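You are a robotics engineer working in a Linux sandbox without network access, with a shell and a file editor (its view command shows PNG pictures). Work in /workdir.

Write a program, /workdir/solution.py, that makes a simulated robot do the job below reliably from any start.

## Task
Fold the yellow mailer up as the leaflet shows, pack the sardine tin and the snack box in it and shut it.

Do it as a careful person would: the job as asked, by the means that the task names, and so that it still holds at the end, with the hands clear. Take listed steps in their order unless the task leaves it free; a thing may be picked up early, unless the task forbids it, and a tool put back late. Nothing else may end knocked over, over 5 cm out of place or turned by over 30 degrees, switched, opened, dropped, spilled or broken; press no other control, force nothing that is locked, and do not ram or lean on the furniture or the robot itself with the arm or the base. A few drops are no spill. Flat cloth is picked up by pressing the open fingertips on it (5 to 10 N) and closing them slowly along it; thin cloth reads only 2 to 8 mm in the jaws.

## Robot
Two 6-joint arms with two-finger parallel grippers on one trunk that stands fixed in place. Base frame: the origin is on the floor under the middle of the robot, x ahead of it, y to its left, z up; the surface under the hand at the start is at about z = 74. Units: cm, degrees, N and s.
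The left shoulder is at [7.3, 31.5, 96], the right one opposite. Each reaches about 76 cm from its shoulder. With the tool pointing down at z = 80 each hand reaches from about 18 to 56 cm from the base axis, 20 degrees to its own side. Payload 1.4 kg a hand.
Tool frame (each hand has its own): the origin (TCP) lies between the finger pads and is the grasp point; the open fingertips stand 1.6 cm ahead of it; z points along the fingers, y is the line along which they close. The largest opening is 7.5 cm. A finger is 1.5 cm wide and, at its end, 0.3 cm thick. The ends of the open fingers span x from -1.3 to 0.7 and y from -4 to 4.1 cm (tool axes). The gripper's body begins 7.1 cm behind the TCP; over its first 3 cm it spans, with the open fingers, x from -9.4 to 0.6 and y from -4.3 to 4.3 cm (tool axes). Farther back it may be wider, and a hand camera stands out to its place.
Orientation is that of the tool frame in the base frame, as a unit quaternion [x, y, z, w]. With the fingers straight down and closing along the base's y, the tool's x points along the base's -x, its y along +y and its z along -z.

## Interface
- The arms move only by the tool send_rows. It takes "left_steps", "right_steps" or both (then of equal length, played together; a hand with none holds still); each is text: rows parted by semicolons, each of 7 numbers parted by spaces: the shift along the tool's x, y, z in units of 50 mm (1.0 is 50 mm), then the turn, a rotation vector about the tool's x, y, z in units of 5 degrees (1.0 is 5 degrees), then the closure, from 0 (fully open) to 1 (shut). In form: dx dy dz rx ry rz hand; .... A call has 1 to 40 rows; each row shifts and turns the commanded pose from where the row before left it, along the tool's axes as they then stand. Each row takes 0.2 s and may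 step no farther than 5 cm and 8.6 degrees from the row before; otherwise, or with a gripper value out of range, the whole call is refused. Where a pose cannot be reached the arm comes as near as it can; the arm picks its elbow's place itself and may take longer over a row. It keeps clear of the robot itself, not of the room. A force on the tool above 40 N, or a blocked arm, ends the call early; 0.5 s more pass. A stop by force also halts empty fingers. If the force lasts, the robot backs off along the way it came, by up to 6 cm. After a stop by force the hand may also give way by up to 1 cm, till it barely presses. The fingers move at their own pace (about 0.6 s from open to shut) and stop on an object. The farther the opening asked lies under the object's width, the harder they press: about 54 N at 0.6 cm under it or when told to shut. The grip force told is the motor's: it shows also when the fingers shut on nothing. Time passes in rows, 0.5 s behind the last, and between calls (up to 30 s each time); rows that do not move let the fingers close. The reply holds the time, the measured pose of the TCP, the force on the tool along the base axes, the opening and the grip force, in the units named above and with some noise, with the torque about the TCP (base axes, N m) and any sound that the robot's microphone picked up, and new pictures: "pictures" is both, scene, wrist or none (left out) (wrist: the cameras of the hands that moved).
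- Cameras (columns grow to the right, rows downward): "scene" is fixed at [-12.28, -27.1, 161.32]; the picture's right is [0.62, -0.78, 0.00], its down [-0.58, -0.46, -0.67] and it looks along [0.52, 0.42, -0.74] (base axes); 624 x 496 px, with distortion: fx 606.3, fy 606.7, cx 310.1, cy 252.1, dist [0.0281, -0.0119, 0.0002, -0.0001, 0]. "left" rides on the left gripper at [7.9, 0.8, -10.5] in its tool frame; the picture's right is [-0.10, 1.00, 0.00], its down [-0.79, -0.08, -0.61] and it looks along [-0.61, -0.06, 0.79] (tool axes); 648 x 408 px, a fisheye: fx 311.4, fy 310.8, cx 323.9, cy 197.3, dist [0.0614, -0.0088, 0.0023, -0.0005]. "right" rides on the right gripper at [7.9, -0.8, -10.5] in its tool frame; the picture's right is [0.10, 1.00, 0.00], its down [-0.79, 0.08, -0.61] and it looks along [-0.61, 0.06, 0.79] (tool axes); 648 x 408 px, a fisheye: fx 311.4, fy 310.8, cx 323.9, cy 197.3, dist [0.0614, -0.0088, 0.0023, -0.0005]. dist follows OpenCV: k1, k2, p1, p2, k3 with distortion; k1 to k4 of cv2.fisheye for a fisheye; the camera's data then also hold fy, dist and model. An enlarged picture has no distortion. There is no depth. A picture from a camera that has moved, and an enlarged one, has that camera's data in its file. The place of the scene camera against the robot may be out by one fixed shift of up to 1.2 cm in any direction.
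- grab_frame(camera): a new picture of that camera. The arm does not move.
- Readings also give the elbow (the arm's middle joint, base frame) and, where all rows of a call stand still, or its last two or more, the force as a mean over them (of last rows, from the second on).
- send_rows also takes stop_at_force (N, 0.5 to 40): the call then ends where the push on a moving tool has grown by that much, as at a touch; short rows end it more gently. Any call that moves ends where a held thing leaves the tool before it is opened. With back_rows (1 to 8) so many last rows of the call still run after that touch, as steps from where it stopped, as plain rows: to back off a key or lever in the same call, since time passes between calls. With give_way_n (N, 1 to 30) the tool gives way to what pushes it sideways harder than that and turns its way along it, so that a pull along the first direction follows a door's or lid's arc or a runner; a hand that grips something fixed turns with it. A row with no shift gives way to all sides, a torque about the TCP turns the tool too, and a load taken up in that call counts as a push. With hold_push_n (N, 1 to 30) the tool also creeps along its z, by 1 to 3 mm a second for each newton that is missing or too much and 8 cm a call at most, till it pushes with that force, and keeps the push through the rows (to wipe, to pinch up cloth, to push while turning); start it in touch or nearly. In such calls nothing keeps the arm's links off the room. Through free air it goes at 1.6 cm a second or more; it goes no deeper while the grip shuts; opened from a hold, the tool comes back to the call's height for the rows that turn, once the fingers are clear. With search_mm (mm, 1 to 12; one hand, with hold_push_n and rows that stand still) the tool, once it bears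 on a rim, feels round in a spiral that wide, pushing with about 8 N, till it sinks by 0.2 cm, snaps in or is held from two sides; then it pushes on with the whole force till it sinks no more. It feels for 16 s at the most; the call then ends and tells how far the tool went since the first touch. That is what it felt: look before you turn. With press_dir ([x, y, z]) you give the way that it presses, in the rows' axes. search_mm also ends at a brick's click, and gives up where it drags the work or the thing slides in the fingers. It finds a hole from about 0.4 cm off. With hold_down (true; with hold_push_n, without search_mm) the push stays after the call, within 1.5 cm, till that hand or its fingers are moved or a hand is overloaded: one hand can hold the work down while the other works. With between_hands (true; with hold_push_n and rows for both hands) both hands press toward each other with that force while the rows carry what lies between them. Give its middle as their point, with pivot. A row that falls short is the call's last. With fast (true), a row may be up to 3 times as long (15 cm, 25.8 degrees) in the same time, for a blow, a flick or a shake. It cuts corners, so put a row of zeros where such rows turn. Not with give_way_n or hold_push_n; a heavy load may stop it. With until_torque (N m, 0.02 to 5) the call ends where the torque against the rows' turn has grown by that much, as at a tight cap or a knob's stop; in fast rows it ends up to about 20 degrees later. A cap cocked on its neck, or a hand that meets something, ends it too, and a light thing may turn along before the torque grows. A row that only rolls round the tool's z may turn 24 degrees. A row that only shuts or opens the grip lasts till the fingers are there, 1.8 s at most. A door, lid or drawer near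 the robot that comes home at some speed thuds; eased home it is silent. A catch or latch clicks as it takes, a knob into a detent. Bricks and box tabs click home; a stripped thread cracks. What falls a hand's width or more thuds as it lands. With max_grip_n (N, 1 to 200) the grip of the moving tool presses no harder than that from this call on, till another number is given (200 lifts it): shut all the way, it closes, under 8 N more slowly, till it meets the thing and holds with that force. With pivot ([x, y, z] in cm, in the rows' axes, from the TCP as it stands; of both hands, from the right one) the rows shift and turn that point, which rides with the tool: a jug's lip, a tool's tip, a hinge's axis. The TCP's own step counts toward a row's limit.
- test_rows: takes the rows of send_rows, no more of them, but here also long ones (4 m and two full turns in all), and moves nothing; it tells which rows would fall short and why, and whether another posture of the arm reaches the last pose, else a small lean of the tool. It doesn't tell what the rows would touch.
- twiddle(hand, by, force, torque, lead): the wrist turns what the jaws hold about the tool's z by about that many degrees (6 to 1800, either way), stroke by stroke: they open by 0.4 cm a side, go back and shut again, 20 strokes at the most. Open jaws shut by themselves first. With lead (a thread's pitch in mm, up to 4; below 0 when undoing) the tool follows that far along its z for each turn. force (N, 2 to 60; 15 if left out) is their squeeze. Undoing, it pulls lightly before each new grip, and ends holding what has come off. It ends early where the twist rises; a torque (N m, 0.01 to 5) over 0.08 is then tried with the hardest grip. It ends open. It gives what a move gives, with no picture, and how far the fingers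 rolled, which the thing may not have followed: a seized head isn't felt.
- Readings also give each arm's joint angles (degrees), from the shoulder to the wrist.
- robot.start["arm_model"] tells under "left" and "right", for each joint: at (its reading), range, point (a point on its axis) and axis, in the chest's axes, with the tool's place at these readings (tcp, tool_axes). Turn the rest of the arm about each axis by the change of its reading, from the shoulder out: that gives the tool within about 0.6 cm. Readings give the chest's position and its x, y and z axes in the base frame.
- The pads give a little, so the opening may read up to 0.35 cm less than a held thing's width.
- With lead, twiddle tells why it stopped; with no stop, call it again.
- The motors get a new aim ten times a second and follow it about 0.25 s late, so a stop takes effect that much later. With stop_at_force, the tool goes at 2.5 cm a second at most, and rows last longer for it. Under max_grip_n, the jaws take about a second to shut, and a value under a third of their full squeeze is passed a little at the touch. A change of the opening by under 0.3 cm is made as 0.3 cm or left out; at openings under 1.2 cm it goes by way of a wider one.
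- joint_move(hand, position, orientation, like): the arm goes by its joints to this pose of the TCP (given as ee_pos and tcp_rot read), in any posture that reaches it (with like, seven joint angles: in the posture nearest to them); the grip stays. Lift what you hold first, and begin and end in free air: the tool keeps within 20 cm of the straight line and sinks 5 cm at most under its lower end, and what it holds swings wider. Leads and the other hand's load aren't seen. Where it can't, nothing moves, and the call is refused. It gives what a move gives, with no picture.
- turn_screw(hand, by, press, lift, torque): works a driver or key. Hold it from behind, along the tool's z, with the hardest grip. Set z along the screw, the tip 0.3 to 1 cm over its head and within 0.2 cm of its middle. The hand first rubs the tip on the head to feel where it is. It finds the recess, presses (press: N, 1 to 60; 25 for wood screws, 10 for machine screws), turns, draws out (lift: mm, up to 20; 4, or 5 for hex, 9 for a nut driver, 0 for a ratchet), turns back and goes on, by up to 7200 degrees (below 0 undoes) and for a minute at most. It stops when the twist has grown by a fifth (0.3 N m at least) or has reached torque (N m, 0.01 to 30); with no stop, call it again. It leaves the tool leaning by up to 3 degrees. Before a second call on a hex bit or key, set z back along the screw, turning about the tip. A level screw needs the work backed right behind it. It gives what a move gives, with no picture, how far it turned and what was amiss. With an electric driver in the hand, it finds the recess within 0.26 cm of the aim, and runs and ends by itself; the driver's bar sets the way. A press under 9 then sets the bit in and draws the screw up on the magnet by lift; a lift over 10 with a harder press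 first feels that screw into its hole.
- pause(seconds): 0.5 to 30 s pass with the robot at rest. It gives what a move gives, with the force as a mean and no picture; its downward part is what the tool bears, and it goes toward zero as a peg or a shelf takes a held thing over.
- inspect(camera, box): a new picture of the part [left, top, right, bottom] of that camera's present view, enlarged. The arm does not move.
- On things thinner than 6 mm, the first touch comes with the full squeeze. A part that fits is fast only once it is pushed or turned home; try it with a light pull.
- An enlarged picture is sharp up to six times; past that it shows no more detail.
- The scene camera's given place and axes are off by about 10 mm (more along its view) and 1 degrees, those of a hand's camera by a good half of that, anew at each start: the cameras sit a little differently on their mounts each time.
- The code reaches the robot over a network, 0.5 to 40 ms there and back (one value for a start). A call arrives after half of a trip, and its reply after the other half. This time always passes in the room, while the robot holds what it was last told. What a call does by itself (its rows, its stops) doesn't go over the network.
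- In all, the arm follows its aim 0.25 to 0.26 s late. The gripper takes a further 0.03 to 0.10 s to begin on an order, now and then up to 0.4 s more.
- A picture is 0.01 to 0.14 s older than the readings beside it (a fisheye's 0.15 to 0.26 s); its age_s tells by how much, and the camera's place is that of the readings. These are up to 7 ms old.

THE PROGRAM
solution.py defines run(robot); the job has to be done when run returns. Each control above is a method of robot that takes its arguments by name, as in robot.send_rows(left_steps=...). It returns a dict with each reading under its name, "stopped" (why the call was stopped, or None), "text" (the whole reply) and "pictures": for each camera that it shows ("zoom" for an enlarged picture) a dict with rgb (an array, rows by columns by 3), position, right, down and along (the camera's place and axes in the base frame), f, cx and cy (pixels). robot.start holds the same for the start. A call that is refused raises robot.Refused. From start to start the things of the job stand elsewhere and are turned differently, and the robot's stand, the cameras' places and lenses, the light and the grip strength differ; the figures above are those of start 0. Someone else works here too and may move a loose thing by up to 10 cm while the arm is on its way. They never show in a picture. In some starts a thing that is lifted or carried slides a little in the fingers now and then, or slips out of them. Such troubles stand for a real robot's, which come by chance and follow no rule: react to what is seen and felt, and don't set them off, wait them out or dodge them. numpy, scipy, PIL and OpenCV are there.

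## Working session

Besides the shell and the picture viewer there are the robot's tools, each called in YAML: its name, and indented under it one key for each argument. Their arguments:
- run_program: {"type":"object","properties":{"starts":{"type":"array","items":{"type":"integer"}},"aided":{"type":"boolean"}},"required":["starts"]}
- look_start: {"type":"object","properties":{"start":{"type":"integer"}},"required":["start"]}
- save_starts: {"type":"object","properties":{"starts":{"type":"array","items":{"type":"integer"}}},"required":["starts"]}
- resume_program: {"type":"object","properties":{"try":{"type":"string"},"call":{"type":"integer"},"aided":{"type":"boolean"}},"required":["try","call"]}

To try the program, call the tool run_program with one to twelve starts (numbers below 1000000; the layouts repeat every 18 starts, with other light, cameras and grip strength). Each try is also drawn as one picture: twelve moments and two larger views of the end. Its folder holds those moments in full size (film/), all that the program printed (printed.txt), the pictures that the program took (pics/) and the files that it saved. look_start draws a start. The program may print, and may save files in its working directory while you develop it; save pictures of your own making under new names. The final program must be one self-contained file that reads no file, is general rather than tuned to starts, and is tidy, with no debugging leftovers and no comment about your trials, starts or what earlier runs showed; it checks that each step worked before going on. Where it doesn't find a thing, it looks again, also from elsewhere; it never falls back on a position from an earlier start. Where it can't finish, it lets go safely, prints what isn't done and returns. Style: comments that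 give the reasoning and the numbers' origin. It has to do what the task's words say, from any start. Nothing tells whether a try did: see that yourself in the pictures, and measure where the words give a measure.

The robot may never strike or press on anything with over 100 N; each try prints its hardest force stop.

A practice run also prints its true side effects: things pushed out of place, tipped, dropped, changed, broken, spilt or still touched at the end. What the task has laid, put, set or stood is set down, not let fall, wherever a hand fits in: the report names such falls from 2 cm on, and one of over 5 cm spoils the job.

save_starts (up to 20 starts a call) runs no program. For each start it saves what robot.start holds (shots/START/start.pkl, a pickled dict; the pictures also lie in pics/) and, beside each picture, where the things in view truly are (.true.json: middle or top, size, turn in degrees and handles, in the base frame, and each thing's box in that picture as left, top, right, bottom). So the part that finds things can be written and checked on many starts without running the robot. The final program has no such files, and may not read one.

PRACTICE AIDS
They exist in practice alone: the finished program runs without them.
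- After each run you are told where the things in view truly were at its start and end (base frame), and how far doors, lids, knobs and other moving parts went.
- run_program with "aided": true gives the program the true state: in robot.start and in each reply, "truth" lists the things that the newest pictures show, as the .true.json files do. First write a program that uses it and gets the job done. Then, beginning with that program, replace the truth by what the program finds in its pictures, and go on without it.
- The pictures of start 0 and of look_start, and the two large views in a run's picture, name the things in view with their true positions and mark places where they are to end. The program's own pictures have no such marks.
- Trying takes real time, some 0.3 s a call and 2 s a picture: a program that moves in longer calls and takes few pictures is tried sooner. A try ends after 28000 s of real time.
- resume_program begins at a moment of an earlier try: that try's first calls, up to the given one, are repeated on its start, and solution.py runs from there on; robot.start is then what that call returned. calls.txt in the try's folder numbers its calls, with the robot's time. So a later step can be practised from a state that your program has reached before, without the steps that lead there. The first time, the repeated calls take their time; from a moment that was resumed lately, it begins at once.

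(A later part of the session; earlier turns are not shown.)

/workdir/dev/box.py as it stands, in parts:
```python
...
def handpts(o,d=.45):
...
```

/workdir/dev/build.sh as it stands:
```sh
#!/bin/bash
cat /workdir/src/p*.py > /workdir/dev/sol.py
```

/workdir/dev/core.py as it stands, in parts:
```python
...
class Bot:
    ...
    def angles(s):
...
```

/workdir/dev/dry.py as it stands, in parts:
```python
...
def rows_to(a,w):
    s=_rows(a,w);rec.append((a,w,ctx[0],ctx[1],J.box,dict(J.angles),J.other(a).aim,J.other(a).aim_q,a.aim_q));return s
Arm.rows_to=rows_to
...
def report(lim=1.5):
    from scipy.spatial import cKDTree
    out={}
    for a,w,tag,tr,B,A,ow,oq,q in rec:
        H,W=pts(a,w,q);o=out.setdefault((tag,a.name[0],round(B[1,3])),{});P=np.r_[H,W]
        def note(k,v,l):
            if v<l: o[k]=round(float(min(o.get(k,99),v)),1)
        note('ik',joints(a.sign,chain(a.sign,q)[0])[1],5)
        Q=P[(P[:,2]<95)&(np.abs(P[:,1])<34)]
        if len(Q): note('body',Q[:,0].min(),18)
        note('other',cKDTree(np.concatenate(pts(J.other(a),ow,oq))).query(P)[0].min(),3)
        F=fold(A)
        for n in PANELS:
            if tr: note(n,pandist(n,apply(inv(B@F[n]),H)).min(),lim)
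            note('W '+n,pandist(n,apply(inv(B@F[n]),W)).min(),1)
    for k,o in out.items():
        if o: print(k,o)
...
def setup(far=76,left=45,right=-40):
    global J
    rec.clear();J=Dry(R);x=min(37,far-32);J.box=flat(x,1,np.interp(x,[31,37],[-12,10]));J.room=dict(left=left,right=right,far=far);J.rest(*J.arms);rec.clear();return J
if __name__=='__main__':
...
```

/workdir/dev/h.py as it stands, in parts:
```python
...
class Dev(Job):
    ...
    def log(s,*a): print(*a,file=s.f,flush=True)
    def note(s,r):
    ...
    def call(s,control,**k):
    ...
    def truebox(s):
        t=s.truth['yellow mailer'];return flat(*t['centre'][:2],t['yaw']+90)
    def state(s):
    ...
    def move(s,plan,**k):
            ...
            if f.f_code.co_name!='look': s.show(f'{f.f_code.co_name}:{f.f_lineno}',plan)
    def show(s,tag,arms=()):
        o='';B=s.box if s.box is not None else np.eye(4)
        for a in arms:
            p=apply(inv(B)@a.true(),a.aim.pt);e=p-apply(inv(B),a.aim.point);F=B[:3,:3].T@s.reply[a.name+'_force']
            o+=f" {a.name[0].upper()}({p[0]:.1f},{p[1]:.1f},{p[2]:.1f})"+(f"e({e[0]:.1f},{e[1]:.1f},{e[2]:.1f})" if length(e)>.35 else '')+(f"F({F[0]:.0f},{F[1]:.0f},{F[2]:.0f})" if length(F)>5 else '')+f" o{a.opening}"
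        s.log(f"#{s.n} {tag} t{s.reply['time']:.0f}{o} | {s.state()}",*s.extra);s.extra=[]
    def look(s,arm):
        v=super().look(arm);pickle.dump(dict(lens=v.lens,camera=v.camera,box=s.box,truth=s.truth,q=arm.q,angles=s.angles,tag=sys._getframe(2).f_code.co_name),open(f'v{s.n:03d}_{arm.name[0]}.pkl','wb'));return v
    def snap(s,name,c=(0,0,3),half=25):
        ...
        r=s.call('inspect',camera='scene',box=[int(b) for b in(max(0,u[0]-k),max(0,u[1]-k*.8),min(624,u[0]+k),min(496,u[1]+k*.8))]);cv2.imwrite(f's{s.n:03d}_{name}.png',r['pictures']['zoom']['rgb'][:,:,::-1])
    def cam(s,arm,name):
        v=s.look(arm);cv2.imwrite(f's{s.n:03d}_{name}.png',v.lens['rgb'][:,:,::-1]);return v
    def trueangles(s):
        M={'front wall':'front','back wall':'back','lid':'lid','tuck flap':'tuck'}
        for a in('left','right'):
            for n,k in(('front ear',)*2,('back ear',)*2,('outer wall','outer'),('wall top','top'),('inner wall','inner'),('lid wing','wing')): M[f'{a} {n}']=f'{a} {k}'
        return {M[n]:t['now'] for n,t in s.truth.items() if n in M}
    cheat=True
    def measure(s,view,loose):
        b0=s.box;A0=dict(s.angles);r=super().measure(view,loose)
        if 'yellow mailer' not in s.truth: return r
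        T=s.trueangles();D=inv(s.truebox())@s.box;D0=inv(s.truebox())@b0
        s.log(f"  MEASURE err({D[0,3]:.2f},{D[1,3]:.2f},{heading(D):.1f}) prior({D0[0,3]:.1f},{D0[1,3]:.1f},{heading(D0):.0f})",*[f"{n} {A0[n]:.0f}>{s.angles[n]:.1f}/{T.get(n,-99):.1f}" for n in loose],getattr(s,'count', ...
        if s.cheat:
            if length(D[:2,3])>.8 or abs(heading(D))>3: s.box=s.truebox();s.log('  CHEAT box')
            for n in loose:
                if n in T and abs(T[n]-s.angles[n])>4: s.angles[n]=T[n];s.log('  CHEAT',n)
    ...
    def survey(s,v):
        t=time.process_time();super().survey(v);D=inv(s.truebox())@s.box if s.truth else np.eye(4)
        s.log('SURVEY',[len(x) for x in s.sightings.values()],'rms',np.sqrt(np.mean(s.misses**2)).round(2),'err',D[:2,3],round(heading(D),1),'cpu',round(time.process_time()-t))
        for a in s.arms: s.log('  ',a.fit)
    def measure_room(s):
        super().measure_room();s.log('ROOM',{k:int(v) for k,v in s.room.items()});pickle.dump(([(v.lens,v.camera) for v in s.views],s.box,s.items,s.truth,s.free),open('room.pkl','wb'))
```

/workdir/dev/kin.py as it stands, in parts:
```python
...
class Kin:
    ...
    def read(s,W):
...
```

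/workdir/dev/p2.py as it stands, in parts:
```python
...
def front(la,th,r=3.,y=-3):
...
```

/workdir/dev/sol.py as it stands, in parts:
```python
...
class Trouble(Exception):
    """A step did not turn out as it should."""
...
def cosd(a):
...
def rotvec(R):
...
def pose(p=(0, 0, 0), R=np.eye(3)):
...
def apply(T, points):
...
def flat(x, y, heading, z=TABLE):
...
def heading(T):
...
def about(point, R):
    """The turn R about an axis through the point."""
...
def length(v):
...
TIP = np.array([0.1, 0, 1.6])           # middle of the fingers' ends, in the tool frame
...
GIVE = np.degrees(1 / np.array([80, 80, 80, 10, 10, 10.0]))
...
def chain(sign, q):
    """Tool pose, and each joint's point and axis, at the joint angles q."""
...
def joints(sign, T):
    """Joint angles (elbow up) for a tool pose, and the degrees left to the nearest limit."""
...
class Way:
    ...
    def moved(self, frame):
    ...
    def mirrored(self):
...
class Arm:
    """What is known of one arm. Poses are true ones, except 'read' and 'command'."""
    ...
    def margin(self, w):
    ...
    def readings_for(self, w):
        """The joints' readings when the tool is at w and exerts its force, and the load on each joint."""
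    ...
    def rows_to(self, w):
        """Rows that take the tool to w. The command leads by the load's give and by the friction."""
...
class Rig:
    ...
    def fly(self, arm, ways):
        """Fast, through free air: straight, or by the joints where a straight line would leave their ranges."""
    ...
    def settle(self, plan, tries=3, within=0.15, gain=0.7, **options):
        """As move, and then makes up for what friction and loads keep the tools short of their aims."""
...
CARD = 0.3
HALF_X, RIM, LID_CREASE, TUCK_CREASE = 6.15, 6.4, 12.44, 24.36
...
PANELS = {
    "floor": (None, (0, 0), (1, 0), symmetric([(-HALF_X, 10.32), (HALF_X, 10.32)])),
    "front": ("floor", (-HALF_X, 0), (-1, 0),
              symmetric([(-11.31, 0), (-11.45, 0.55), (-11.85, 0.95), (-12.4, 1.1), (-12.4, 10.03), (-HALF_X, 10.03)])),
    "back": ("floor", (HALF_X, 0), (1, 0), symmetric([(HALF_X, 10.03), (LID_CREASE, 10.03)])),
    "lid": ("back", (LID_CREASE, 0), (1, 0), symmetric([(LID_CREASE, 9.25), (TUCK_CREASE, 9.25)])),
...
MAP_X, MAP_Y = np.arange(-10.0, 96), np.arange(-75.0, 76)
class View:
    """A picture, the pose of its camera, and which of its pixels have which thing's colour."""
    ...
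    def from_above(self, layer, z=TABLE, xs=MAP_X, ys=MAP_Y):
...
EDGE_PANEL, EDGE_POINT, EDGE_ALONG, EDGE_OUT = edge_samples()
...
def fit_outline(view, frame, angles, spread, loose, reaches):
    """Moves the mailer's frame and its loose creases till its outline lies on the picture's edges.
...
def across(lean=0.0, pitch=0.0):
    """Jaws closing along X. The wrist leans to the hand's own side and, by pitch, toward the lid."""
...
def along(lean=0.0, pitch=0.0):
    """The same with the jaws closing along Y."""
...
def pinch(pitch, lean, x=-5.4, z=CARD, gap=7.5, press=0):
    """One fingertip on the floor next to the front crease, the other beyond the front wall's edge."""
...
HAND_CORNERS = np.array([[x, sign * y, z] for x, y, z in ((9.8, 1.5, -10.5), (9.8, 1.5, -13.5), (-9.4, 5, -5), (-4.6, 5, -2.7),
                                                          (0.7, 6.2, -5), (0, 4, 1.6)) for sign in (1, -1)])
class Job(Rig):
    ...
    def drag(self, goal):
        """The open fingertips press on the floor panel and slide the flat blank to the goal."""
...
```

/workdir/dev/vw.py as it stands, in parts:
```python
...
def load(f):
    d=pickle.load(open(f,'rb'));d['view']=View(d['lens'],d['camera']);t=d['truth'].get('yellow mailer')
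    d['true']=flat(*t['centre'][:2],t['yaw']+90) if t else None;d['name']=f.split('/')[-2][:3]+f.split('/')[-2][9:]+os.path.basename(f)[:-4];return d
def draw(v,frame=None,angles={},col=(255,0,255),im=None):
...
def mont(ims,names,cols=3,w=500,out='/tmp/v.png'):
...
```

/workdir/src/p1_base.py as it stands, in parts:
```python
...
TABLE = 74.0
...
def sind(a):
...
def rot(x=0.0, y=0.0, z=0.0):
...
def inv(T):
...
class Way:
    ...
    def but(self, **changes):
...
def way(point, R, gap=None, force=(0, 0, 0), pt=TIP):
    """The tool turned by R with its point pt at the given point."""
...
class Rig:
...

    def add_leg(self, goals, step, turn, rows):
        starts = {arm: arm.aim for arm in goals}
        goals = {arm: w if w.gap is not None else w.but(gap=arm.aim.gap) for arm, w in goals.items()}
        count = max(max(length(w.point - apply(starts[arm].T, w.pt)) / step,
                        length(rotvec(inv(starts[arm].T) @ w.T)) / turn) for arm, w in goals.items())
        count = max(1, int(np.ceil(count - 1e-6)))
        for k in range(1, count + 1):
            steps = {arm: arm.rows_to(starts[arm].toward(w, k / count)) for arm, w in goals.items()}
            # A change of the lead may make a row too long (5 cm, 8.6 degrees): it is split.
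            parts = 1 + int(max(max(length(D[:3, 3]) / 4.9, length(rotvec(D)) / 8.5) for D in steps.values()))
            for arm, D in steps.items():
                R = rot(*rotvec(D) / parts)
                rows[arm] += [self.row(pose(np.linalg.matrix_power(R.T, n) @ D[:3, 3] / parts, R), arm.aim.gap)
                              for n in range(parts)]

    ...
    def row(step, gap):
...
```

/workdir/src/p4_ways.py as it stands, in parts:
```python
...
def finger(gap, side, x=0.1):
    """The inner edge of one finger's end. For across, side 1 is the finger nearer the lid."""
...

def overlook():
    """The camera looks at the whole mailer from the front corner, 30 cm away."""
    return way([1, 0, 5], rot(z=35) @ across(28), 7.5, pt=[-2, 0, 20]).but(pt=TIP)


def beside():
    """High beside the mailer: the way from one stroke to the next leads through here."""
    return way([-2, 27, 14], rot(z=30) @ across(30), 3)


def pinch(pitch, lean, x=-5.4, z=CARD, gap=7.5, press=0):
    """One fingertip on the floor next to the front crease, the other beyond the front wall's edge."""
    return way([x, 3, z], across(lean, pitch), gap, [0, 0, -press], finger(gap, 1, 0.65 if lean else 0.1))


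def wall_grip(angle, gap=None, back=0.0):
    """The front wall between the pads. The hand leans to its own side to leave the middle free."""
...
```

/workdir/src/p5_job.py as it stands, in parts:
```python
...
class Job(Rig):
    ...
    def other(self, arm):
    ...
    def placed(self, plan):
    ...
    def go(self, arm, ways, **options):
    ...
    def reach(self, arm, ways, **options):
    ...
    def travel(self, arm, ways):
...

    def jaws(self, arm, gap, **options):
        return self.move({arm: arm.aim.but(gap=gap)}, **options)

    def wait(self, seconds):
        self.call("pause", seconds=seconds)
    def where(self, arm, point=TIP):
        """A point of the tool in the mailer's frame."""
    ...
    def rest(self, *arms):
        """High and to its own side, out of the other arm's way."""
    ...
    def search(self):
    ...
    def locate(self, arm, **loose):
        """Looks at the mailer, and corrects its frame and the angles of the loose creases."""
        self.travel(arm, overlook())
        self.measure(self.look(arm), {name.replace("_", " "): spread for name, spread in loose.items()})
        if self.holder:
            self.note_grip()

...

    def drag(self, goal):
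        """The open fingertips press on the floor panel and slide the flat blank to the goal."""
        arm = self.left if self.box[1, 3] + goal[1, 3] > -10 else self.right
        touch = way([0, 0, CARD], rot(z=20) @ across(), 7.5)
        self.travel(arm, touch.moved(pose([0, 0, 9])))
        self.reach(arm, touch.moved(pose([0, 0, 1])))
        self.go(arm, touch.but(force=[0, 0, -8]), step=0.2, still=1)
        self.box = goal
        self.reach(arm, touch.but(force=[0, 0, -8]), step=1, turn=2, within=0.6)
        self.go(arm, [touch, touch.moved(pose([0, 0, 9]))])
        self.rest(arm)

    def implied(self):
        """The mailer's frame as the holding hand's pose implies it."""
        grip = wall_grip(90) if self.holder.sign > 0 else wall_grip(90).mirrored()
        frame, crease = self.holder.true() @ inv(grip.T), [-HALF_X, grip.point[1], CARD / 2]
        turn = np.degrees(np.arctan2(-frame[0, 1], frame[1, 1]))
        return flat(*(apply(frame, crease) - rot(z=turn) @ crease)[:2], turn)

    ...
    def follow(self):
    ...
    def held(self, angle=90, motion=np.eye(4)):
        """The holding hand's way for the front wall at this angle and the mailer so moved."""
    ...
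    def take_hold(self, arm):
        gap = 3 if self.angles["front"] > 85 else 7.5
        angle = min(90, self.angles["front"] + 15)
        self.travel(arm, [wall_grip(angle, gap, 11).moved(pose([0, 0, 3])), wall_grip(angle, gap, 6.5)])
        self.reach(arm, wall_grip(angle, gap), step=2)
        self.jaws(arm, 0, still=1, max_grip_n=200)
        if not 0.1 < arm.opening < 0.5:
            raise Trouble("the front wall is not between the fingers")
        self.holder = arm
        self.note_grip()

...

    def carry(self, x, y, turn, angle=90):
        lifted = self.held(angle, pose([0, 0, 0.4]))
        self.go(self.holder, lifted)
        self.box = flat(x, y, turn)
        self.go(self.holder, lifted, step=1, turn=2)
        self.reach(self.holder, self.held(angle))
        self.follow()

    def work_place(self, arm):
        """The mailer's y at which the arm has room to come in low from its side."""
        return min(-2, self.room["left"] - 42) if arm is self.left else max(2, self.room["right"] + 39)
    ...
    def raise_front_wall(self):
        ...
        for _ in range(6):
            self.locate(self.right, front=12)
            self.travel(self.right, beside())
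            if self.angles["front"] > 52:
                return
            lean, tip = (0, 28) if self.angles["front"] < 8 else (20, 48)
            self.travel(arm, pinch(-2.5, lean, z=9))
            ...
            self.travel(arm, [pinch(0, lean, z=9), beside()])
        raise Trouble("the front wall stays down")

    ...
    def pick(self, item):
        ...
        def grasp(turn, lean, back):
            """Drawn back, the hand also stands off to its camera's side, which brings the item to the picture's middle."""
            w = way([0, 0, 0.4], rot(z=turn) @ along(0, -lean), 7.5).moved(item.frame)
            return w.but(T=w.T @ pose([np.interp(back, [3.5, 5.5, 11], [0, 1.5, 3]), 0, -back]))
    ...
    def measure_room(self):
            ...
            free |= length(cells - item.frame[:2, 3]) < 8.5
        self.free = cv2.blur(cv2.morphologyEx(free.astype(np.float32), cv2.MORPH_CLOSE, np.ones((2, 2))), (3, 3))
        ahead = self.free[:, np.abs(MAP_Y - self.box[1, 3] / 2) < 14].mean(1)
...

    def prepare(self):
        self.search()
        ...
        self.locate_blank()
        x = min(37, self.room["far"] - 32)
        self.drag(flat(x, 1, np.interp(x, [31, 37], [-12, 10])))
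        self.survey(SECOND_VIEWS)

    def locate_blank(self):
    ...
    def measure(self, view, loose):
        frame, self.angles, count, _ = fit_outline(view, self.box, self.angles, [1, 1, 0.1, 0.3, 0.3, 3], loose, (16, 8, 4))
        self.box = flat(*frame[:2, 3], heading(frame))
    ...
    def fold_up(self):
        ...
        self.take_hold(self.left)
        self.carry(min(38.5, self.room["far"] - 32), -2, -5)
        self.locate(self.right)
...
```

View /tmp/v.png

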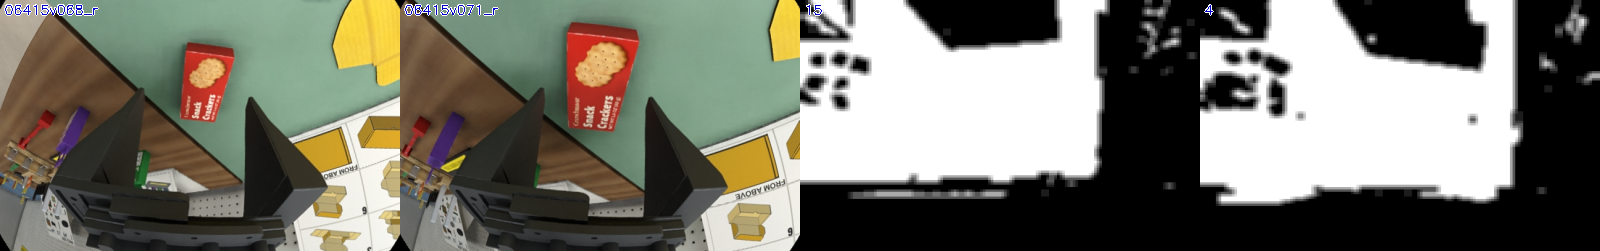

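```bash
cd /workdir && cat > dev/exp.py <<'E'
from h import *
import re
def test(J,a,Ts):
    cur=a.command;rows=[]
    for T in Ts: rows.append(J.row(inv(cur)@T,7.5));cur=T
    return J.robot.test_rows(**{a.name+'_steps':';'.join(rows)})['text']
def run(robot):
    J=Dev(robot);a=J.left;J.rest(*J.arms);out=[]
    for name,R in(('ac0',across(0)),('ac20',across(20)),('ac42',across(42)),('al0',along(0)),('al180',rot(z=180)@along(0)),('ac20p-10',across(20,-10))):
        for z in(-6,-3,0,5,15):
            o=f'{name} z{z}:'
            for y in(-8,0,8,16,24):
                Ts=[way([42,y,TABLE+z],R).T]+[way([x,y,TABLE+z],R).T for x in np.arange(34,10,-1.)]
                t=test(J,a,Ts);m=re.search(r'row (\d+)[^\n]*',t);out.append((name,z,y,t))
                o+=f"  {36-int(m[1])}{'b' if 'body' in m[0] else '?'}" if m else '  -'
            J.log(o)
    J.log(out[0][3]);pickle.dump(out,open('t.pkl','wb'))
E
python3 - <<'E'
p='/workdir/src/p5_job.py';s=open(p).read()
s=s.replace('''    def jaws(self, arm, gap, **options):
        return self.move({arm: arm.aim.but(gap=gap)}, **options)

''','')
open(p,'w').write(s)
p='/workdir/src/p1_base.py';s=open(p).read()
s=s.replace('''    def add_leg(self''','''    def jaws(self, arm, gap, force=200):
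        """Opens or shuts the jaws, and waits till they stand still: under a light grip they are slow."""
        arm.aim = arm.aim.but(gap=gap)
        for _ in range(5):
            before = arm.opening
            self.call("send_rows", **{arm.name + "_steps": self.row(np.eye(4), gap)}, max_grip_n=force)
            if min(abs(arm.opening - before), abs(arm.opening - gap)) < 0.1:
                return

    def add_leg(self''')
open(p,'w').write(s)
import re
p='/workdir/src/p5_job.py';s=open(p).read()
s=re.sub(r'self\.jaws\(arm, ([\w.]+)(, still=\d)?(, max_grip_n=200)?\)',r'self.jaws(arm, \1)',s)
s=re.sub(r'self\.jaws\(arm, ([\w.]+)(, still=\d)?, max_grip_n=([\w.]+)\)',r'self.jaws(arm, \1, \3)',s)
s=s.replace("w = way([0, 0, 0.4], rot(z=turn)","w = way([0, 0, 0.55 + 0.6 * sind(lean)], rot(z=turn)")
open(p,'w').write(s)
E
grep -n "jaws(" src/p5_job.py; dev/build.sh
```

```text
146:        self.jaws(arm, 0)
156:        self.jaws(arm, 2.8)
186:            self.jaws(arm, 2, 12)
275:        self.jaws(arm, 0, 10)
278:        self.jaws(arm, 3)
292:        self.jaws(arm, 1.7, 20)
309:        self.jaws(arm, 0, 30)
313:        self.jaws(arm, 3)
415:        self.jaws(arm, 0, item.grip)
421:        self.jaws(arm, gap)
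```

run_program:
  starts: [4]
  aided: true

```text
start 4: the program ran to its end; ended at 4 s after 152 calls; force stops 0; side effects: none; picture: runs/065_start4/film.png
truly, at the start (base frame, cm): yellow mailer middle [34.2, -0.4, 74.2], turned -88.0 degrees; sardine tin middle [45.8, 15.1, 75.3], turned -86.0 degrees; yellow mailer inside top [34.6, -0.3, 74.3], turned -88.0 degrees; snack box middle [53.3, -36.1, 75.0], turned -92.0 degrees; tomato paste can middle [45.2, 47.0, 78.3], turned -83.0 degrees; saltine stack middle [45.2, 38.2, 78.3], turned -83.0 degrees; drying sachet pack middle [49.2, -61.0, 79.2], turned -83.0 degrees; saltine stack middle [54.0, 47.0, 78.3], turned -97.0 degrees; salsa jar middle [54.0, 38.2, 78.0], turned -97.0 degrees; bag clip pack middle [57.2, -58.5, 79.2], turned -86.0 degrees; yellow mailer left inner wall middle [33.3, 20.0, 74.2], turned to -0.0 degrees (shut 90.0, open 0.0); crossbar middle [45.2, -80.0, 75.2], turned -90.0 degrees; yellow mailer left wall top middle [33.5, 16.6, 74.2], turned to -0.0 degrees (shut 90.0, open 0.0); storage caddy middle [51.2, 64.5, 77.0], turned -90.0 degrees; yellow mailer left outer wall middle [33.6, 13.1, 74.2], turned to -0.0 degrees (shut 90.0, open 0.0); yellow mailer left front ear middle [24.5, 12.0, 74.2], turned to -0.0 degrees (shut 90.0, open 0.0)
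truly, at the end (base frame, cm): yellow mailer middle [34.2, -0.4, 74.2], turned -88.0 degrees; sardine tin middle [45.8, 15.1, 75.3], turned -86.0 degrees; yellow mailer inside top [34.6, -0.3, 74.3], turned -88.0 degrees; snack box middle [53.3, -36.1, 75.0], turned -92.0 degrees; saltine stack middle [45.2, 38.2, 78.3], turned -83.0 degrees; tomato paste can middle [45.2, 47.0, 78.3], turned -83.0 degrees; yellow mailer right inner wall middle [35.1, -20.8, 74.2], turned to 0.0 degrees (shut 90.0, open 0.0); yellow mailer left inner wall middle [33.3, 20.0, 74.2], turned to -0.0 degrees (shut 90.0, open 0.0); yellow mailer right wall top middle [34.9, -17.3, 74.2], turned to 0.0 degrees (shut 90.0, open 0.0); salsa jar middle [54.0, 38.2, 78.0], turned -97.0 degrees; yellow mailer left wall top middle [33.5, 16.6, 74.2], turned to -0.0 degrees (shut 90.0, open 0.0); saltine stack middle [54.0, 47.0, 78.3], turned -97.0 degrees; yellow mailer right outer wall middle [34.8, -13.8, 74.2], turned to 0.0 degrees (shut 90.0, open 0.0); yellow mailer right front ear middle [25.6, -13.5, 74.1], turned to 0.0 degrees (shut 90.0, open 0.0); yellow mailer left outer wall middle [33.6, 13.1, 74.2], turned to -0.0 degrees (shut 90.0, open 0.0); yellow mailer left front ear middle [24.5, 12.0, 74.2], turned to -0.0 degrees (shut 90.0, open 0.0)
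truly, parts that move: yellow mailer left inner wall turns from 90 (shut) to 0 (open) degrees: -0 at the start, -0 to -0 on the way, -0 at the end; yellow mailer left wall top turns from 90 (shut) to 0 (open) degrees: -0 at the start, -0 to -0 on the way, -0 at the end; yellow mailer left outer wall turns from 90 (shut) to 0 (open) degrees: -0 at the start, -0 to -0 on the way, -0 at the end; yellow mailer left front ear turns from 90 (shut) to 0 (open) degrees: -0 at the start, -0 to -0 on the way, -0 at the end; yellow mailer left back ear turns from 90 (shut) to 0 (open) degrees: -0 at the start, -0 to -0 on the way, -0 at the end; yellow mailer right inner wall turns from 90 (shut) to 0 (open) degrees: 0 at the start, 0 to 0 on the way, 0 at the end; yellow mailer right wall top turns from 90 (shut) to 0 (open) degrees: 0 at the start, 0 to 0 on the way, 0 at the end; yellow mailer right outer wall turns from 90 (shut) to 0 (open) degrees: 0 at the start, 0 to 0 on the way, 0 at the end
```

```bash
cd /workdir && dev/lg 65 4
```

```text
ac0 z-6:  35?  18b  18b  18b  18b
ac0 z-3:  35?  22b  22b  22b  22b
ac0 z0:  35?  22b  22b  22b  22b
ac0 z5:  35?  22b  22b  22b  22b
ac0 z15:  35?  -  -  -  16b
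ac20 z-6:  22b  22b  22b  22b  22b
ac20 z-3:  22b  22b  22b  22b  22b
ac20 z0:  22b  22b  22b  22b  22b
ac20 z5:  22b  22b  22b  22b  22b
ac20 z15:  -  -  -  11b  18b
ac42 z-6:  22b  22b  22b  22b  22b
ac42 z-3:  22b  22b  22b  22b  22b
ac42 z0:  22b  22b  22b  22b  22b
ac42 z5:  22b  22b  22b  22b  22b
ac42 z15:  -  -  -  11b  18b
al0 z-6:  35?  26b  26b  26b  26b
al0 z-3:  35?  26b  26b  26b  26b
al0 z0:  35?  16b  16b  16b  19b
al0 z5:  35?  16b  16b  16b  19b
al0 z15:  35?  35?  -  -  12b
al180 z-6:  35?  35?  35?  35?  35?
al180 z-3:  35?  35?  35?  35?  35?
al180 z0:  35?  35?  35?  35?  35?
al180 z5:  35?  35?  35?  35?  35?
al180 z15:  35?  35?  35?  35?  35?
ac20p-10 z-6:  22b  22b  22b  22b  22b
ac20p-10 z-3:  24b  24b  24b  24b  24b
ac20p-10 z0:  24b  24b  24b  24b  24b
ac20p-10 z5:  23b  23b  23b  23b  23b
ac20p-10 z15:  -  -  -  12b  19b
left hand would fall short: row 1, 18, 19, 20, 21, 22, 23, 24, 25 (row 1: the arm can't take that pose from this posture; short by 3.0 cm and 3.0 degrees; no clear posture reaches the last p
```

```bash
cd /workdir && cat > /tmp/b.py <<'E'
from vw import *
S=pickle.load(open('/workdir/runs/064_start4/a.state','rb'));a=S['left']
for x0,y0,h in((37,.5,1),(37,1,10),(33,1,-12),(33,1,-30)):
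  for lean in(0,20):
    for p in(0,25):
        w=pinch(-2.5,lean,press=p).moved(flat(x0,y0,h));a.rows_to(w);C=a.command
        print(x0,h,lean,p,C[:3,3],rotvec(C@inv(w.T)),apply(C,[[0,6.2,-5],[0,-6.2,-5],[0,-4,1.6]])[:,0])
E
dev/py /tmp/b.py; grep "#245" runs/064_start4/log.txt
```

```text
37 1 0 0 [27.54  1.97 75.73] [-0.31  0.63 -6.03] [33.56 21.21 23.61]
37 1 0 25 [22.36  4.   70.74] [-0.08 14.51 -5.25] [29.44 17.35 18.12]
37 1 20 0 [27.56  2.09 75.95] [-0.69 -0.62 -5.9 ] [33.62 21.28 23.61]
37 1 20 25 [19.86  9.65 71.5 ] [13.19 17.35 -3.97] [27.14 15.17 15.58]
37 10 0 0 [27.13  1.14 75.77] [-0.09  0.81 -6.03] [33.16 20.8  23.18]
37 10 0 25 [22.6   2.48 70.59] [-1.19 13.07 -5.42] [29.59 17.44 18.38]
37 10 20 0 [27.21  1.16 75.97] [-0.5  -0.59 -5.9 ] [33.01 20.66 23.34]
37 10 20 25 [19.67  8.51 71.34] [12.61 17.38 -4.31] [26.72 14.72 15.46]
33 -12 0 0 [24.42  4.65 75.73] [-0.02  0.81 -6.29] [30.17 18.4  20.67]
33 -12 0 25 [19.06  7.34 71.77] [ 1.72 15.4  -5.38] [25.94 14.41 14.98]
33 -12 20 0 [24.45  4.69 75.92] [-0.95 -0.5  -5.89] [30.64 18.85 20.56]
33 -12 20 25 [17.43 12.39 72.45] [13.83 15.66 -3.64] [24.73 13.18 13.21]
33 -30 0 0 [26.36  6.87 75.66] [ 0.    0.75 -6.29] [31.24 21.25 23.17]
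33 -30 0 25 [19.86 11.   71.98] [ 4.73 17.48 -5.01] [26.04 16.29 16.29]
33 -30 20 0 [26.36  6.93 75.88] [-1.29 -0.35 -5.85] [32.19 22.15 22.86]
33 -30 20 25 [19.66 14.22 72.59] [13.73 14.   -3.43] [26.54 16.56 15.84]
#245 raise_front_wall:981 t288 L(-10.1,3.3,0.3)F(-1,0,22) o7.44 | FW9 dM(0.0,0.0,0) left hand out of reach, approached as far as the arm can: row 6 (row 6: the arm would meet the robot's body; short by 1.0 cm and 2.0 degrees)
```

```bash
cd /workdir
cat > /tmp/b.py <<'E'
from vw import *
a=Arm('left',pickle.load(open('/workdir/shots/15/start.pkl','rb')))
def cmd(w):
    q,load=a.readings_for(w);q=q+GIVE*load;return chain(1,q)[0]
def ev(B,ws):
    m=b=99
    for w in ws:
        C=cmd(w.moved(B));m=min(m,joints(1,C)[1],a.margin(w.moved(B)));P=apply(C,HAND_CORNERS);P=P[P[:,2]<88];b=min(b,P[:,0].min() if len(P) else 99)
    return m,b
P=np.array([p for *_,o in PANELS.values() for p in o])
for lean,Y in((0,3),(0,-6),(20,3),(20,-6)):
  ws=[pinch(t,lean,gap=g,press=p).moved(pose([0,Y-3,0])) for t,g,p in((-2.5,7.5,25),(-2.5,6,25),(48,6,15.4),(48,4.3,15.4))]
  print('lean',lean,'Y',Y)
  for h in(0,20,35,50,65,90):
    ext=(P@[cosd(h),-sind(h)]).max();o=f'h{h} ext{ext:.0f}'
    for x in(61.5-ext,66-ext,70-ext):
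        o+=f' | x{x:.0f}:'
        for y in(-8,0,8): o+=' %3.0f/%2.0f'%ev(flat(x,y,h),ws)
    print(o)
E
dev/py /tmp/b.py
```

```text
lean 0 Y 3
h0 ext30 | x31: -22/12  -1/12   8/12 | x36: -49/16 -19/16  -3/16 | x40: -78/20 -28/20 -16/19
h20 ext31 | x31:   8/12  17/12  20/12 | x35: -14/17   5/16  10/16 | x39: -46/20 -19/20  -1/20
h35 ext29 | x33:  27/15  30/15  30/15 | x37:   3/19  18/19  19/19 | x41: -31/23   1/23   8/23
h50 ext25 | x36:   4/18  38/18  39/18 | x41: -18/22  30/22  27/22 | x45: -41/24   9/26  15/26
h65 ext24 | x38: -26/20  29/21  39/21 | x42: -51/22  13/25  37/25 | x46: -74/25 -14/28  30/29
h90 ext24 | x38: -52/22  12/22  36/22 | x42: -79/24 -18/26  28/27 | x46: -104/26 -46/30   6/31
lean 0 Y -6
h0 ext30 | x31: -86/13 -24/12  -3/12 | x36: -114/17 -56/16 -26/16 | x40: -141/20 -85/20 -34/20
h20 ext31 | x31: -61/15 -11/15   9/15 | x35: -94/18 -41/19 -10/19 | x39: -124/21 -73/23 -30/23
h35 ext29 | x33: -48/18   1/20  16/20 | x37: -83/21 -38/24  -7/24 | x41: -116/24 -72/27 -35/28
h50 ext25 | x36: -80/21 -13/24  21/25 | x41: -105/23 -41/27 -11/29 | x45: -128/25 -78/29 -49/32
h65 ext24 | x38: -103/23 -40/26  18/28 | x42: -130/25 -70/28 -15/32 | x46: -156/27 -98/30 -46/33
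h90 ext24 | x38: -107/26 -50/30   2/31 | x42: -138/28 -83/31 -34/35 | x46: -166/30 -114/33 -68/36
lean 20 Y 3
h0 ext30 | x31:  15/11  19/10  19/10 | x36:  -5/14   7/14   9/13 | x40: -29/18  -8/17  -2/17
h20 ext31 | x31:  36/10  36/10  26/ 9 | x35:  36/14  37/13  32/13 | x39:  26/17  27/16  23/16
h35 ext29 | x33:  39/11  37/11  35/10 | x37:  38/15  36/14  37/14 | x41:  37/18  36/18  37/17
h50 ext25 | x36:  45/13  41/13  37/13 | x41:  43/17  39/17  37/16 | x45:  41/21  39/20  37/20
h65 ext24 | x38:  43/15  48/15  43/15 | x42:  22/19  46/19  41/19 | x46:   0/23  45/22  41/22
h90 ext24 | x38:  -8/17  44/16  34/17 | x42: -30/21  37/21  44/21 | x46: -51/24  12/25  51/25
lean 20 Y -6
h0 ext30 | x31: -18/11  14/11  19/10 | x36: -52/15 -12/14   6/14 | x40: -83/18 -35/18 -11/17
h20 ext31 | x31:  28/13  36/12  37/12 | x35:  -8/16  30/16  29/16 | x39: -41/20   1/19  17/19
h35 ext29 | x33:  39/16  37/15  36/15 | x37:  11/20  37/19  36/19 | x41: -22/23  16/23  33/22
h50 ext25 | x36:  -0/20  41/19  38/19 | x41: -23/23  40/23  38/23 | x45: -45/25  17/27  37/26
h65 ext24 | x38: -30/21  36/22  43/22 | x42: -55/24   9/27  42/26 | x46: -78/26 -18/29  37/30
h90 ext24 | x38: -54/24   9/25  50/25 | x42: -81/26 -21/29  34/30 | x46: -107/28 -49/31   3/33
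```

```bash
cd /workdir && python3 - <<'E'
p='src/p5_job.py';s=open(p).read()
def rep(a,b,new):
    global s
    i=s.index(a);j=s.index(b,i);s=s[:i]+new+s[j:]
rep('    def drag(self, goal)','    def implied','''    def farthest(self, turn):
        """The greatest x at which the flat blank, so turned, keeps 1.5 cm off what stands behind it."""
        return self.room["far"] - 1.5 - (EDGE_POINT @ rot(z=turn)[0]).max()

    def track(self, x, y, turn):
        """Frames that lead the mailer to this place; while its lid lies flat they keep it off the things behind."""
        start, goal = np.r_[self.box[:2, 3], heading(self.box)], np.array([x, y, turn])
        places = np.linspace(start, goal, 2 + int(abs(turn - start[2]) / 8))[1:]
        return [flat(min(x, self.farthest(a)) if self.angles["back"] < 20 else x, y, a) for x, y, a in places]

    def drag(self, x, y, turn):
        """A fingertip of each hand presses on a side wall of the flat blank, and together they slide it."""
        def touch(frame, arm, z=CARD, press=0):
            w = way([0, 0, z], rot(z=20) @ across(25), 0, [0, 0, -press], [0.65, 0, 1.6])
            return (w if arm.sign > 0 else w.mirrored()).moved(pose(apply(frame, [3, 13.5 * arm.sign, 0])))

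        for arm in self.arms:
            self.fly(arm, touch(self.box, arm, 9))
        self.settle({arm: touch(self.box, arm, 1) for arm in self.arms})
        self.move({arm: touch(self.box, arm, press=5) for arm in self.arms}, step=0.2, still=1)
        track = self.track(x, y, turn)
        self.settle({arm: [touch(frame, arm, press=5) for frame in track] for arm in self.arms}, step=1, within=0.5)
        self.box = track[-1]
        self.move({arm: [touch(self.box, arm), touch(self.box, arm, 9)] for arm in self.arms})
        self.rest(*self.arms)

''')
rep('    def carry(self','    def work_place','''    def carry(self, x, y, turn, angle=90):
        self.go(self.holder, self.held(angle, pose([0, 0, 0.4])))
        ways = []
        for self.box in self.track(x, y, turn):
            ways += self.placed({self.holder: self.held(angle, pose([0, 0, 0.4]))})[self.holder]
        self.move({self.holder: ways}, step=1, turn=2)
        self.reach(self.holder, self.held(angle))
        self.follow()

''')
s=s.replace('''        self.travel(arm, [wall_grip(angle, gap, 11).moved(pose([0, 0, 3])), wall_grip(angle, gap, 6.5)])
''','''        over = wall_grip(angle, gap).moved(about([-HALF_X, 0, 0], rot(y=angle - 90)) @ pose([0, 0, 6]) @ about([-HALF_X, 0, 0], rot(y=90 - angle)))
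        self.travel(arm, [over.moved(pose([0, 3, 6])), over])
''')
rep('            lean, tip = (0, 28)','        raise Trouble("the front wall stays down")','''            tip = 28 if self.angles["front"] < 5 else 48
            self.travel(arm, pinch(-2.5, z=9))
            self.reach(arm, pinch(-2.5, z=1))
            self.go(arm, pinch(-2.5, press=25), step=0.1)
            self.jaws(arm, 2, 12)
            gap = arm.opening
            x = self.where(arm, pinch(0, gap=gap).pt)[0]
            self.go(arm, pinch(tip, x, gap=gap, press=25 - tip / 5).but(gap=2), turn=3)
            self.wait(4)
            self.angles["front"] = 0.55 * self.angles["front"] + (12 if tip < 40 else 24 if gap > 5.5 else 48)
            self.go(arm, [pinch(0, x, press=10), pinch(0, z=0.8)], max_grip_n=200)
            self.travel(arm, pinch(0, z=9))
            self.rest(arm)
''')
s=s.replace('''            self.locate(self.right, front=12)
            self.travel(self.right, beside())
''','''            self.locate(self.right, front=12)
            self.rest(self.right)
''')
s=s.replace('''        self.travel(arm, overlook())
''','''        w = overlook(np.interp(self.box[0, 3], [31, 39], [5, 35]))
        self.fly(arm, (w if arm.sign > 0 else w.mirrored()).moved(pose(self.box[:3, 3])))
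''')
rep('        self.free = cv2.blur(','    def prepare','''        free = cv2.morphologyEx(free.astype(np.float32), cv2.MORPH_CLOSE, np.ones((3, 3)))
        self.free = cv2.blur(cv2.morphologyEx(free, cv2.MORPH_OPEN, np.ones((7, 7))), (3, 3))      # narrow gaps don't count
        ahead = self.free[:, np.abs(MAP_Y) < 24].mean(1)
        aside = self.free[(MAP_X > 42) & (MAP_X < 58)].mean(0)
        self.room = {"far": min(MAP_X[(MAP_X > 56) & (ahead < 0.93)], default=MAP_X[-1]),
                     "left": min(MAP_Y[(MAP_Y > 20) & (aside < 0.85)], default=MAP_Y[-1]),
                     "right": max(MAP_Y[(MAP_Y < -20) & (aside < 0.5)], default=MAP_Y[0])}

''')
rep('        x = min(37, self.room["far"] - 32)','        self.survey(SECOND','''        # Turned so, the front wall can be tipped up across the left arm's plane, well clear of the robot.
        goal = min(40, self.farthest(50)), -2, 50
        for _ in range(3):
            self.drag(*goal)
            self.locate_blank()
            if length(self.box[:2, 3] - goal[:2]) < 2 and abs(heading(self.box) - goal[2]) < 6:
                break
''')
s=s.replace('self.carry(min(38.5, self.room["far"] - 32), -2, -5)','self.carry(38.5, -2, -5)')
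s=s.replace('''        frame, self.angles, count, _ = fit_outline(view, self.box, self.angles, [1, 1, 0.1, 0.3, 0.3, 3], loose, (16, 8, 4))''','''        frame, self.angles, self.count, _ = fit_outline(view, self.box, self.angles, [1, 1, 0.1, 0.3, 0.3, 3], loose, (32, 16, 8, 4))''')
open(p,'w').write(s)
p='src/p4_ways.py';s=open(p).read()
rep('def overlook','def beside','''def overlook(swing):
    """The camera looks at the whole mailer from 30 cm away, from the side and by swing from the front."""
    return way([1, 0, 5], rot(z=swing) @ across(28), 7.5, pt=[-2, 0, 20]).but(pt=TIP)


''')
s=s.replace("def pinch(pitch, lean, x=","def pinch(pitch, x=").replace("across(lean, pitch), gap, [0, 0, -press], finger(gap, 1, 0.65 if lean else 0.1))","across(0, pitch), gap, [0, 0, -press], finger(gap, 1))")
open(p,'w').write(s)
s=open('dev/h.py').read()
s=s.replace("return flat(*t['centre'][:2],t['yaw']+90)","return s.gauge@flat(*t['centre'][:2],t['yaw']+90)").replace("    cheat=True\n","    cheat=True;gauge=np.eye(4)\n")
s=s.replace("        for a in s.arms: s.log('  ',a.fit)\n","        if s.truth: s.gauge=s.box@inv(s.truebox())@s.gauge\n")
s=s.replace("t=time.process_time();super().survey(v);","t=time.process_time();super().survey(v);s.gauge=np.eye(4);")
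s=s.replace("q=arm.q,angles=s.angles,","q=arm.q,angles=s.angles,gauge=s.gauge,")
s=s.replace("    def show(s,tag","    def jaws(s,arm,*a):\n        super().jaws(arm,*a);s.show('jaws',[arm])\n    def show(s,tag")
open('dev/h.py','w').write(s)
s=open('dev/vw.py').read()
s=s.replace("d['true']=flat(","d['true']=d.get('gauge',np.eye(4))@flat(")
open('dev/vw.py','w').write(s)
s=open('dev/dry.py').read()
s=s.replace("x=min(37,far-32);J.box=flat(x,1,np.interp(x,[31,37],[-12,10]));J.room=dict(left=left,right=right,far=far);","J.room=dict(left=left,right=right,far=far);J.box=flat(min(40,J.farthest(50)),-2,50);")
s=s.replace("rec.append((a,w,ctx[0],ctx[1],J.box,dict(J.angles),J.other(a).aim,J.other(a).aim_q,a.aim_q))","rec.append((a,w,ctx[0],ctx[1],J.box,dict(J.angles),J.other(a).aim,J.other(a).aim_q,a.aim_q,a.command))")
s=s.replace("B,A,ow,oq,q in rec","B,A,ow,oq,q,C in rec")
s=s.replace("        note('ik',joints(a.sign,chain(a.sign,q)[0])[1],5)","        note('ik',joints(a.sign,C)[1],5)")
s=s.replace("        Q=P[(P[:,2]<95)&(np.abs(P[:,1])<34)]\n        if len(Q): note('body',Q[:,0].min(),18)","        Q=np.r_[apply(C,OB.handpts(w.gap,.9)[:,:3]),W];Q=Q[(Q[:,2]<88)&(np.abs(Q[:,1])<36)]\n        if len(Q): note('body',Q[:,0].min(),18)")
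open('dev/dry.py','w').write(s)
E
dev/py dev/dry.py 63 45 -40; echo; dev/py dev/dry.py 76 31 -54
cat > /tmp/b.py <<'E'
from vw import *
for k in(15,4):
    V,B,items,T,free=pickle.load(open(f'/workdir/runs/064_start{k}/room.pkl','rb'))
    J=Job.__new__(Job);J.views=[View(*v) for v in V];J.box=B;J.items=items;J.measure_room();print(J.room)
E
dev/py /tmp/b.py
```

```text
('raise_front_wall:1012', 'l', -2) {'front': 1.3}
('take_hold:962', 'l', -2) {'body': 13.3}
('take_hold:963', 'l', -2) {'body': 13.6}
('carry:979', 'l', -2) {'body': 14.3}
('carry:983', 'l', -2) {'body': 13.8}
('<genexpr>:1096', 'r', 2) {'body': 16.2}
('<genexpr>:1096', 'l', -2) {'body': 16.2}
('shut:1139', 'l', -3) {'tuck': 1.4}
('shut:1151', 'l', -3) {'right wing': 1.3, 'tuck': 0.4}
251.8 s

('raise_front_wall:1012', 'l', -2) {'front': 1.3}
('take_hold:962', 'l', -2) {'body': 17.0}
('take_hold:963', 'l', -2) {'body': 17.2}
('carry:979', 'l', -2) {'body': 17.9}
('<genexpr>:1096', 'r', 2) {'body': 16.2}
('<genexpr>:1096', 'l', -11) {'body': 16.9}
('shut:1139', 'l', -3) {'tuck': 1.4}
('shut:1151', 'l', -3) {'right wing': 1.3, 'tuck': 0.4}
254.4 s
{'far': np.float64(74.0), 'left': np.float64(56.0), 'right': np.float64(-40.0)}
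{'far': np.float64(67.0), 'left': np.float64(42.0), 'right': np.float64(-46.0)}
```

```bash
cd /workdir && cat > /tmp/b.py <<'E'
from vw import *
V,B,items,T,free=pickle.load(open(f'/workdir/runs/064_start4/room.pkl','rb'))
J=Job.__new__(Job);J.views=[View(*v) for v in V];J.box=B;J.items=items;J.measure_room()
xs,ys=np.arange(15,80,.3),np.arange(-60,70,.3);ims=[];ns=[]
for k,v in enumerate(J.views):
    im=np.dstack([v.from_above(v.rgb[...,c],TABLE,xs,ys) for c in(2,1,0)]);im[v.from_above(v.green,TABLE,xs,ys)>.5]*=.5;ims.append(im[::-1,::-1].astype(np.uint8).copy());ns.append(str(k))
f=J.free[25:90,15:145];ims.append(cv2.cvtColor((f[::-1,::-1]*255).astype(np.uint8),cv2.COLOR_GRAY2BGR));ns.append('free')
mont(ims,ns,4,400)
E
dev/py /tmp/b.py
```

```text
(no output)
```

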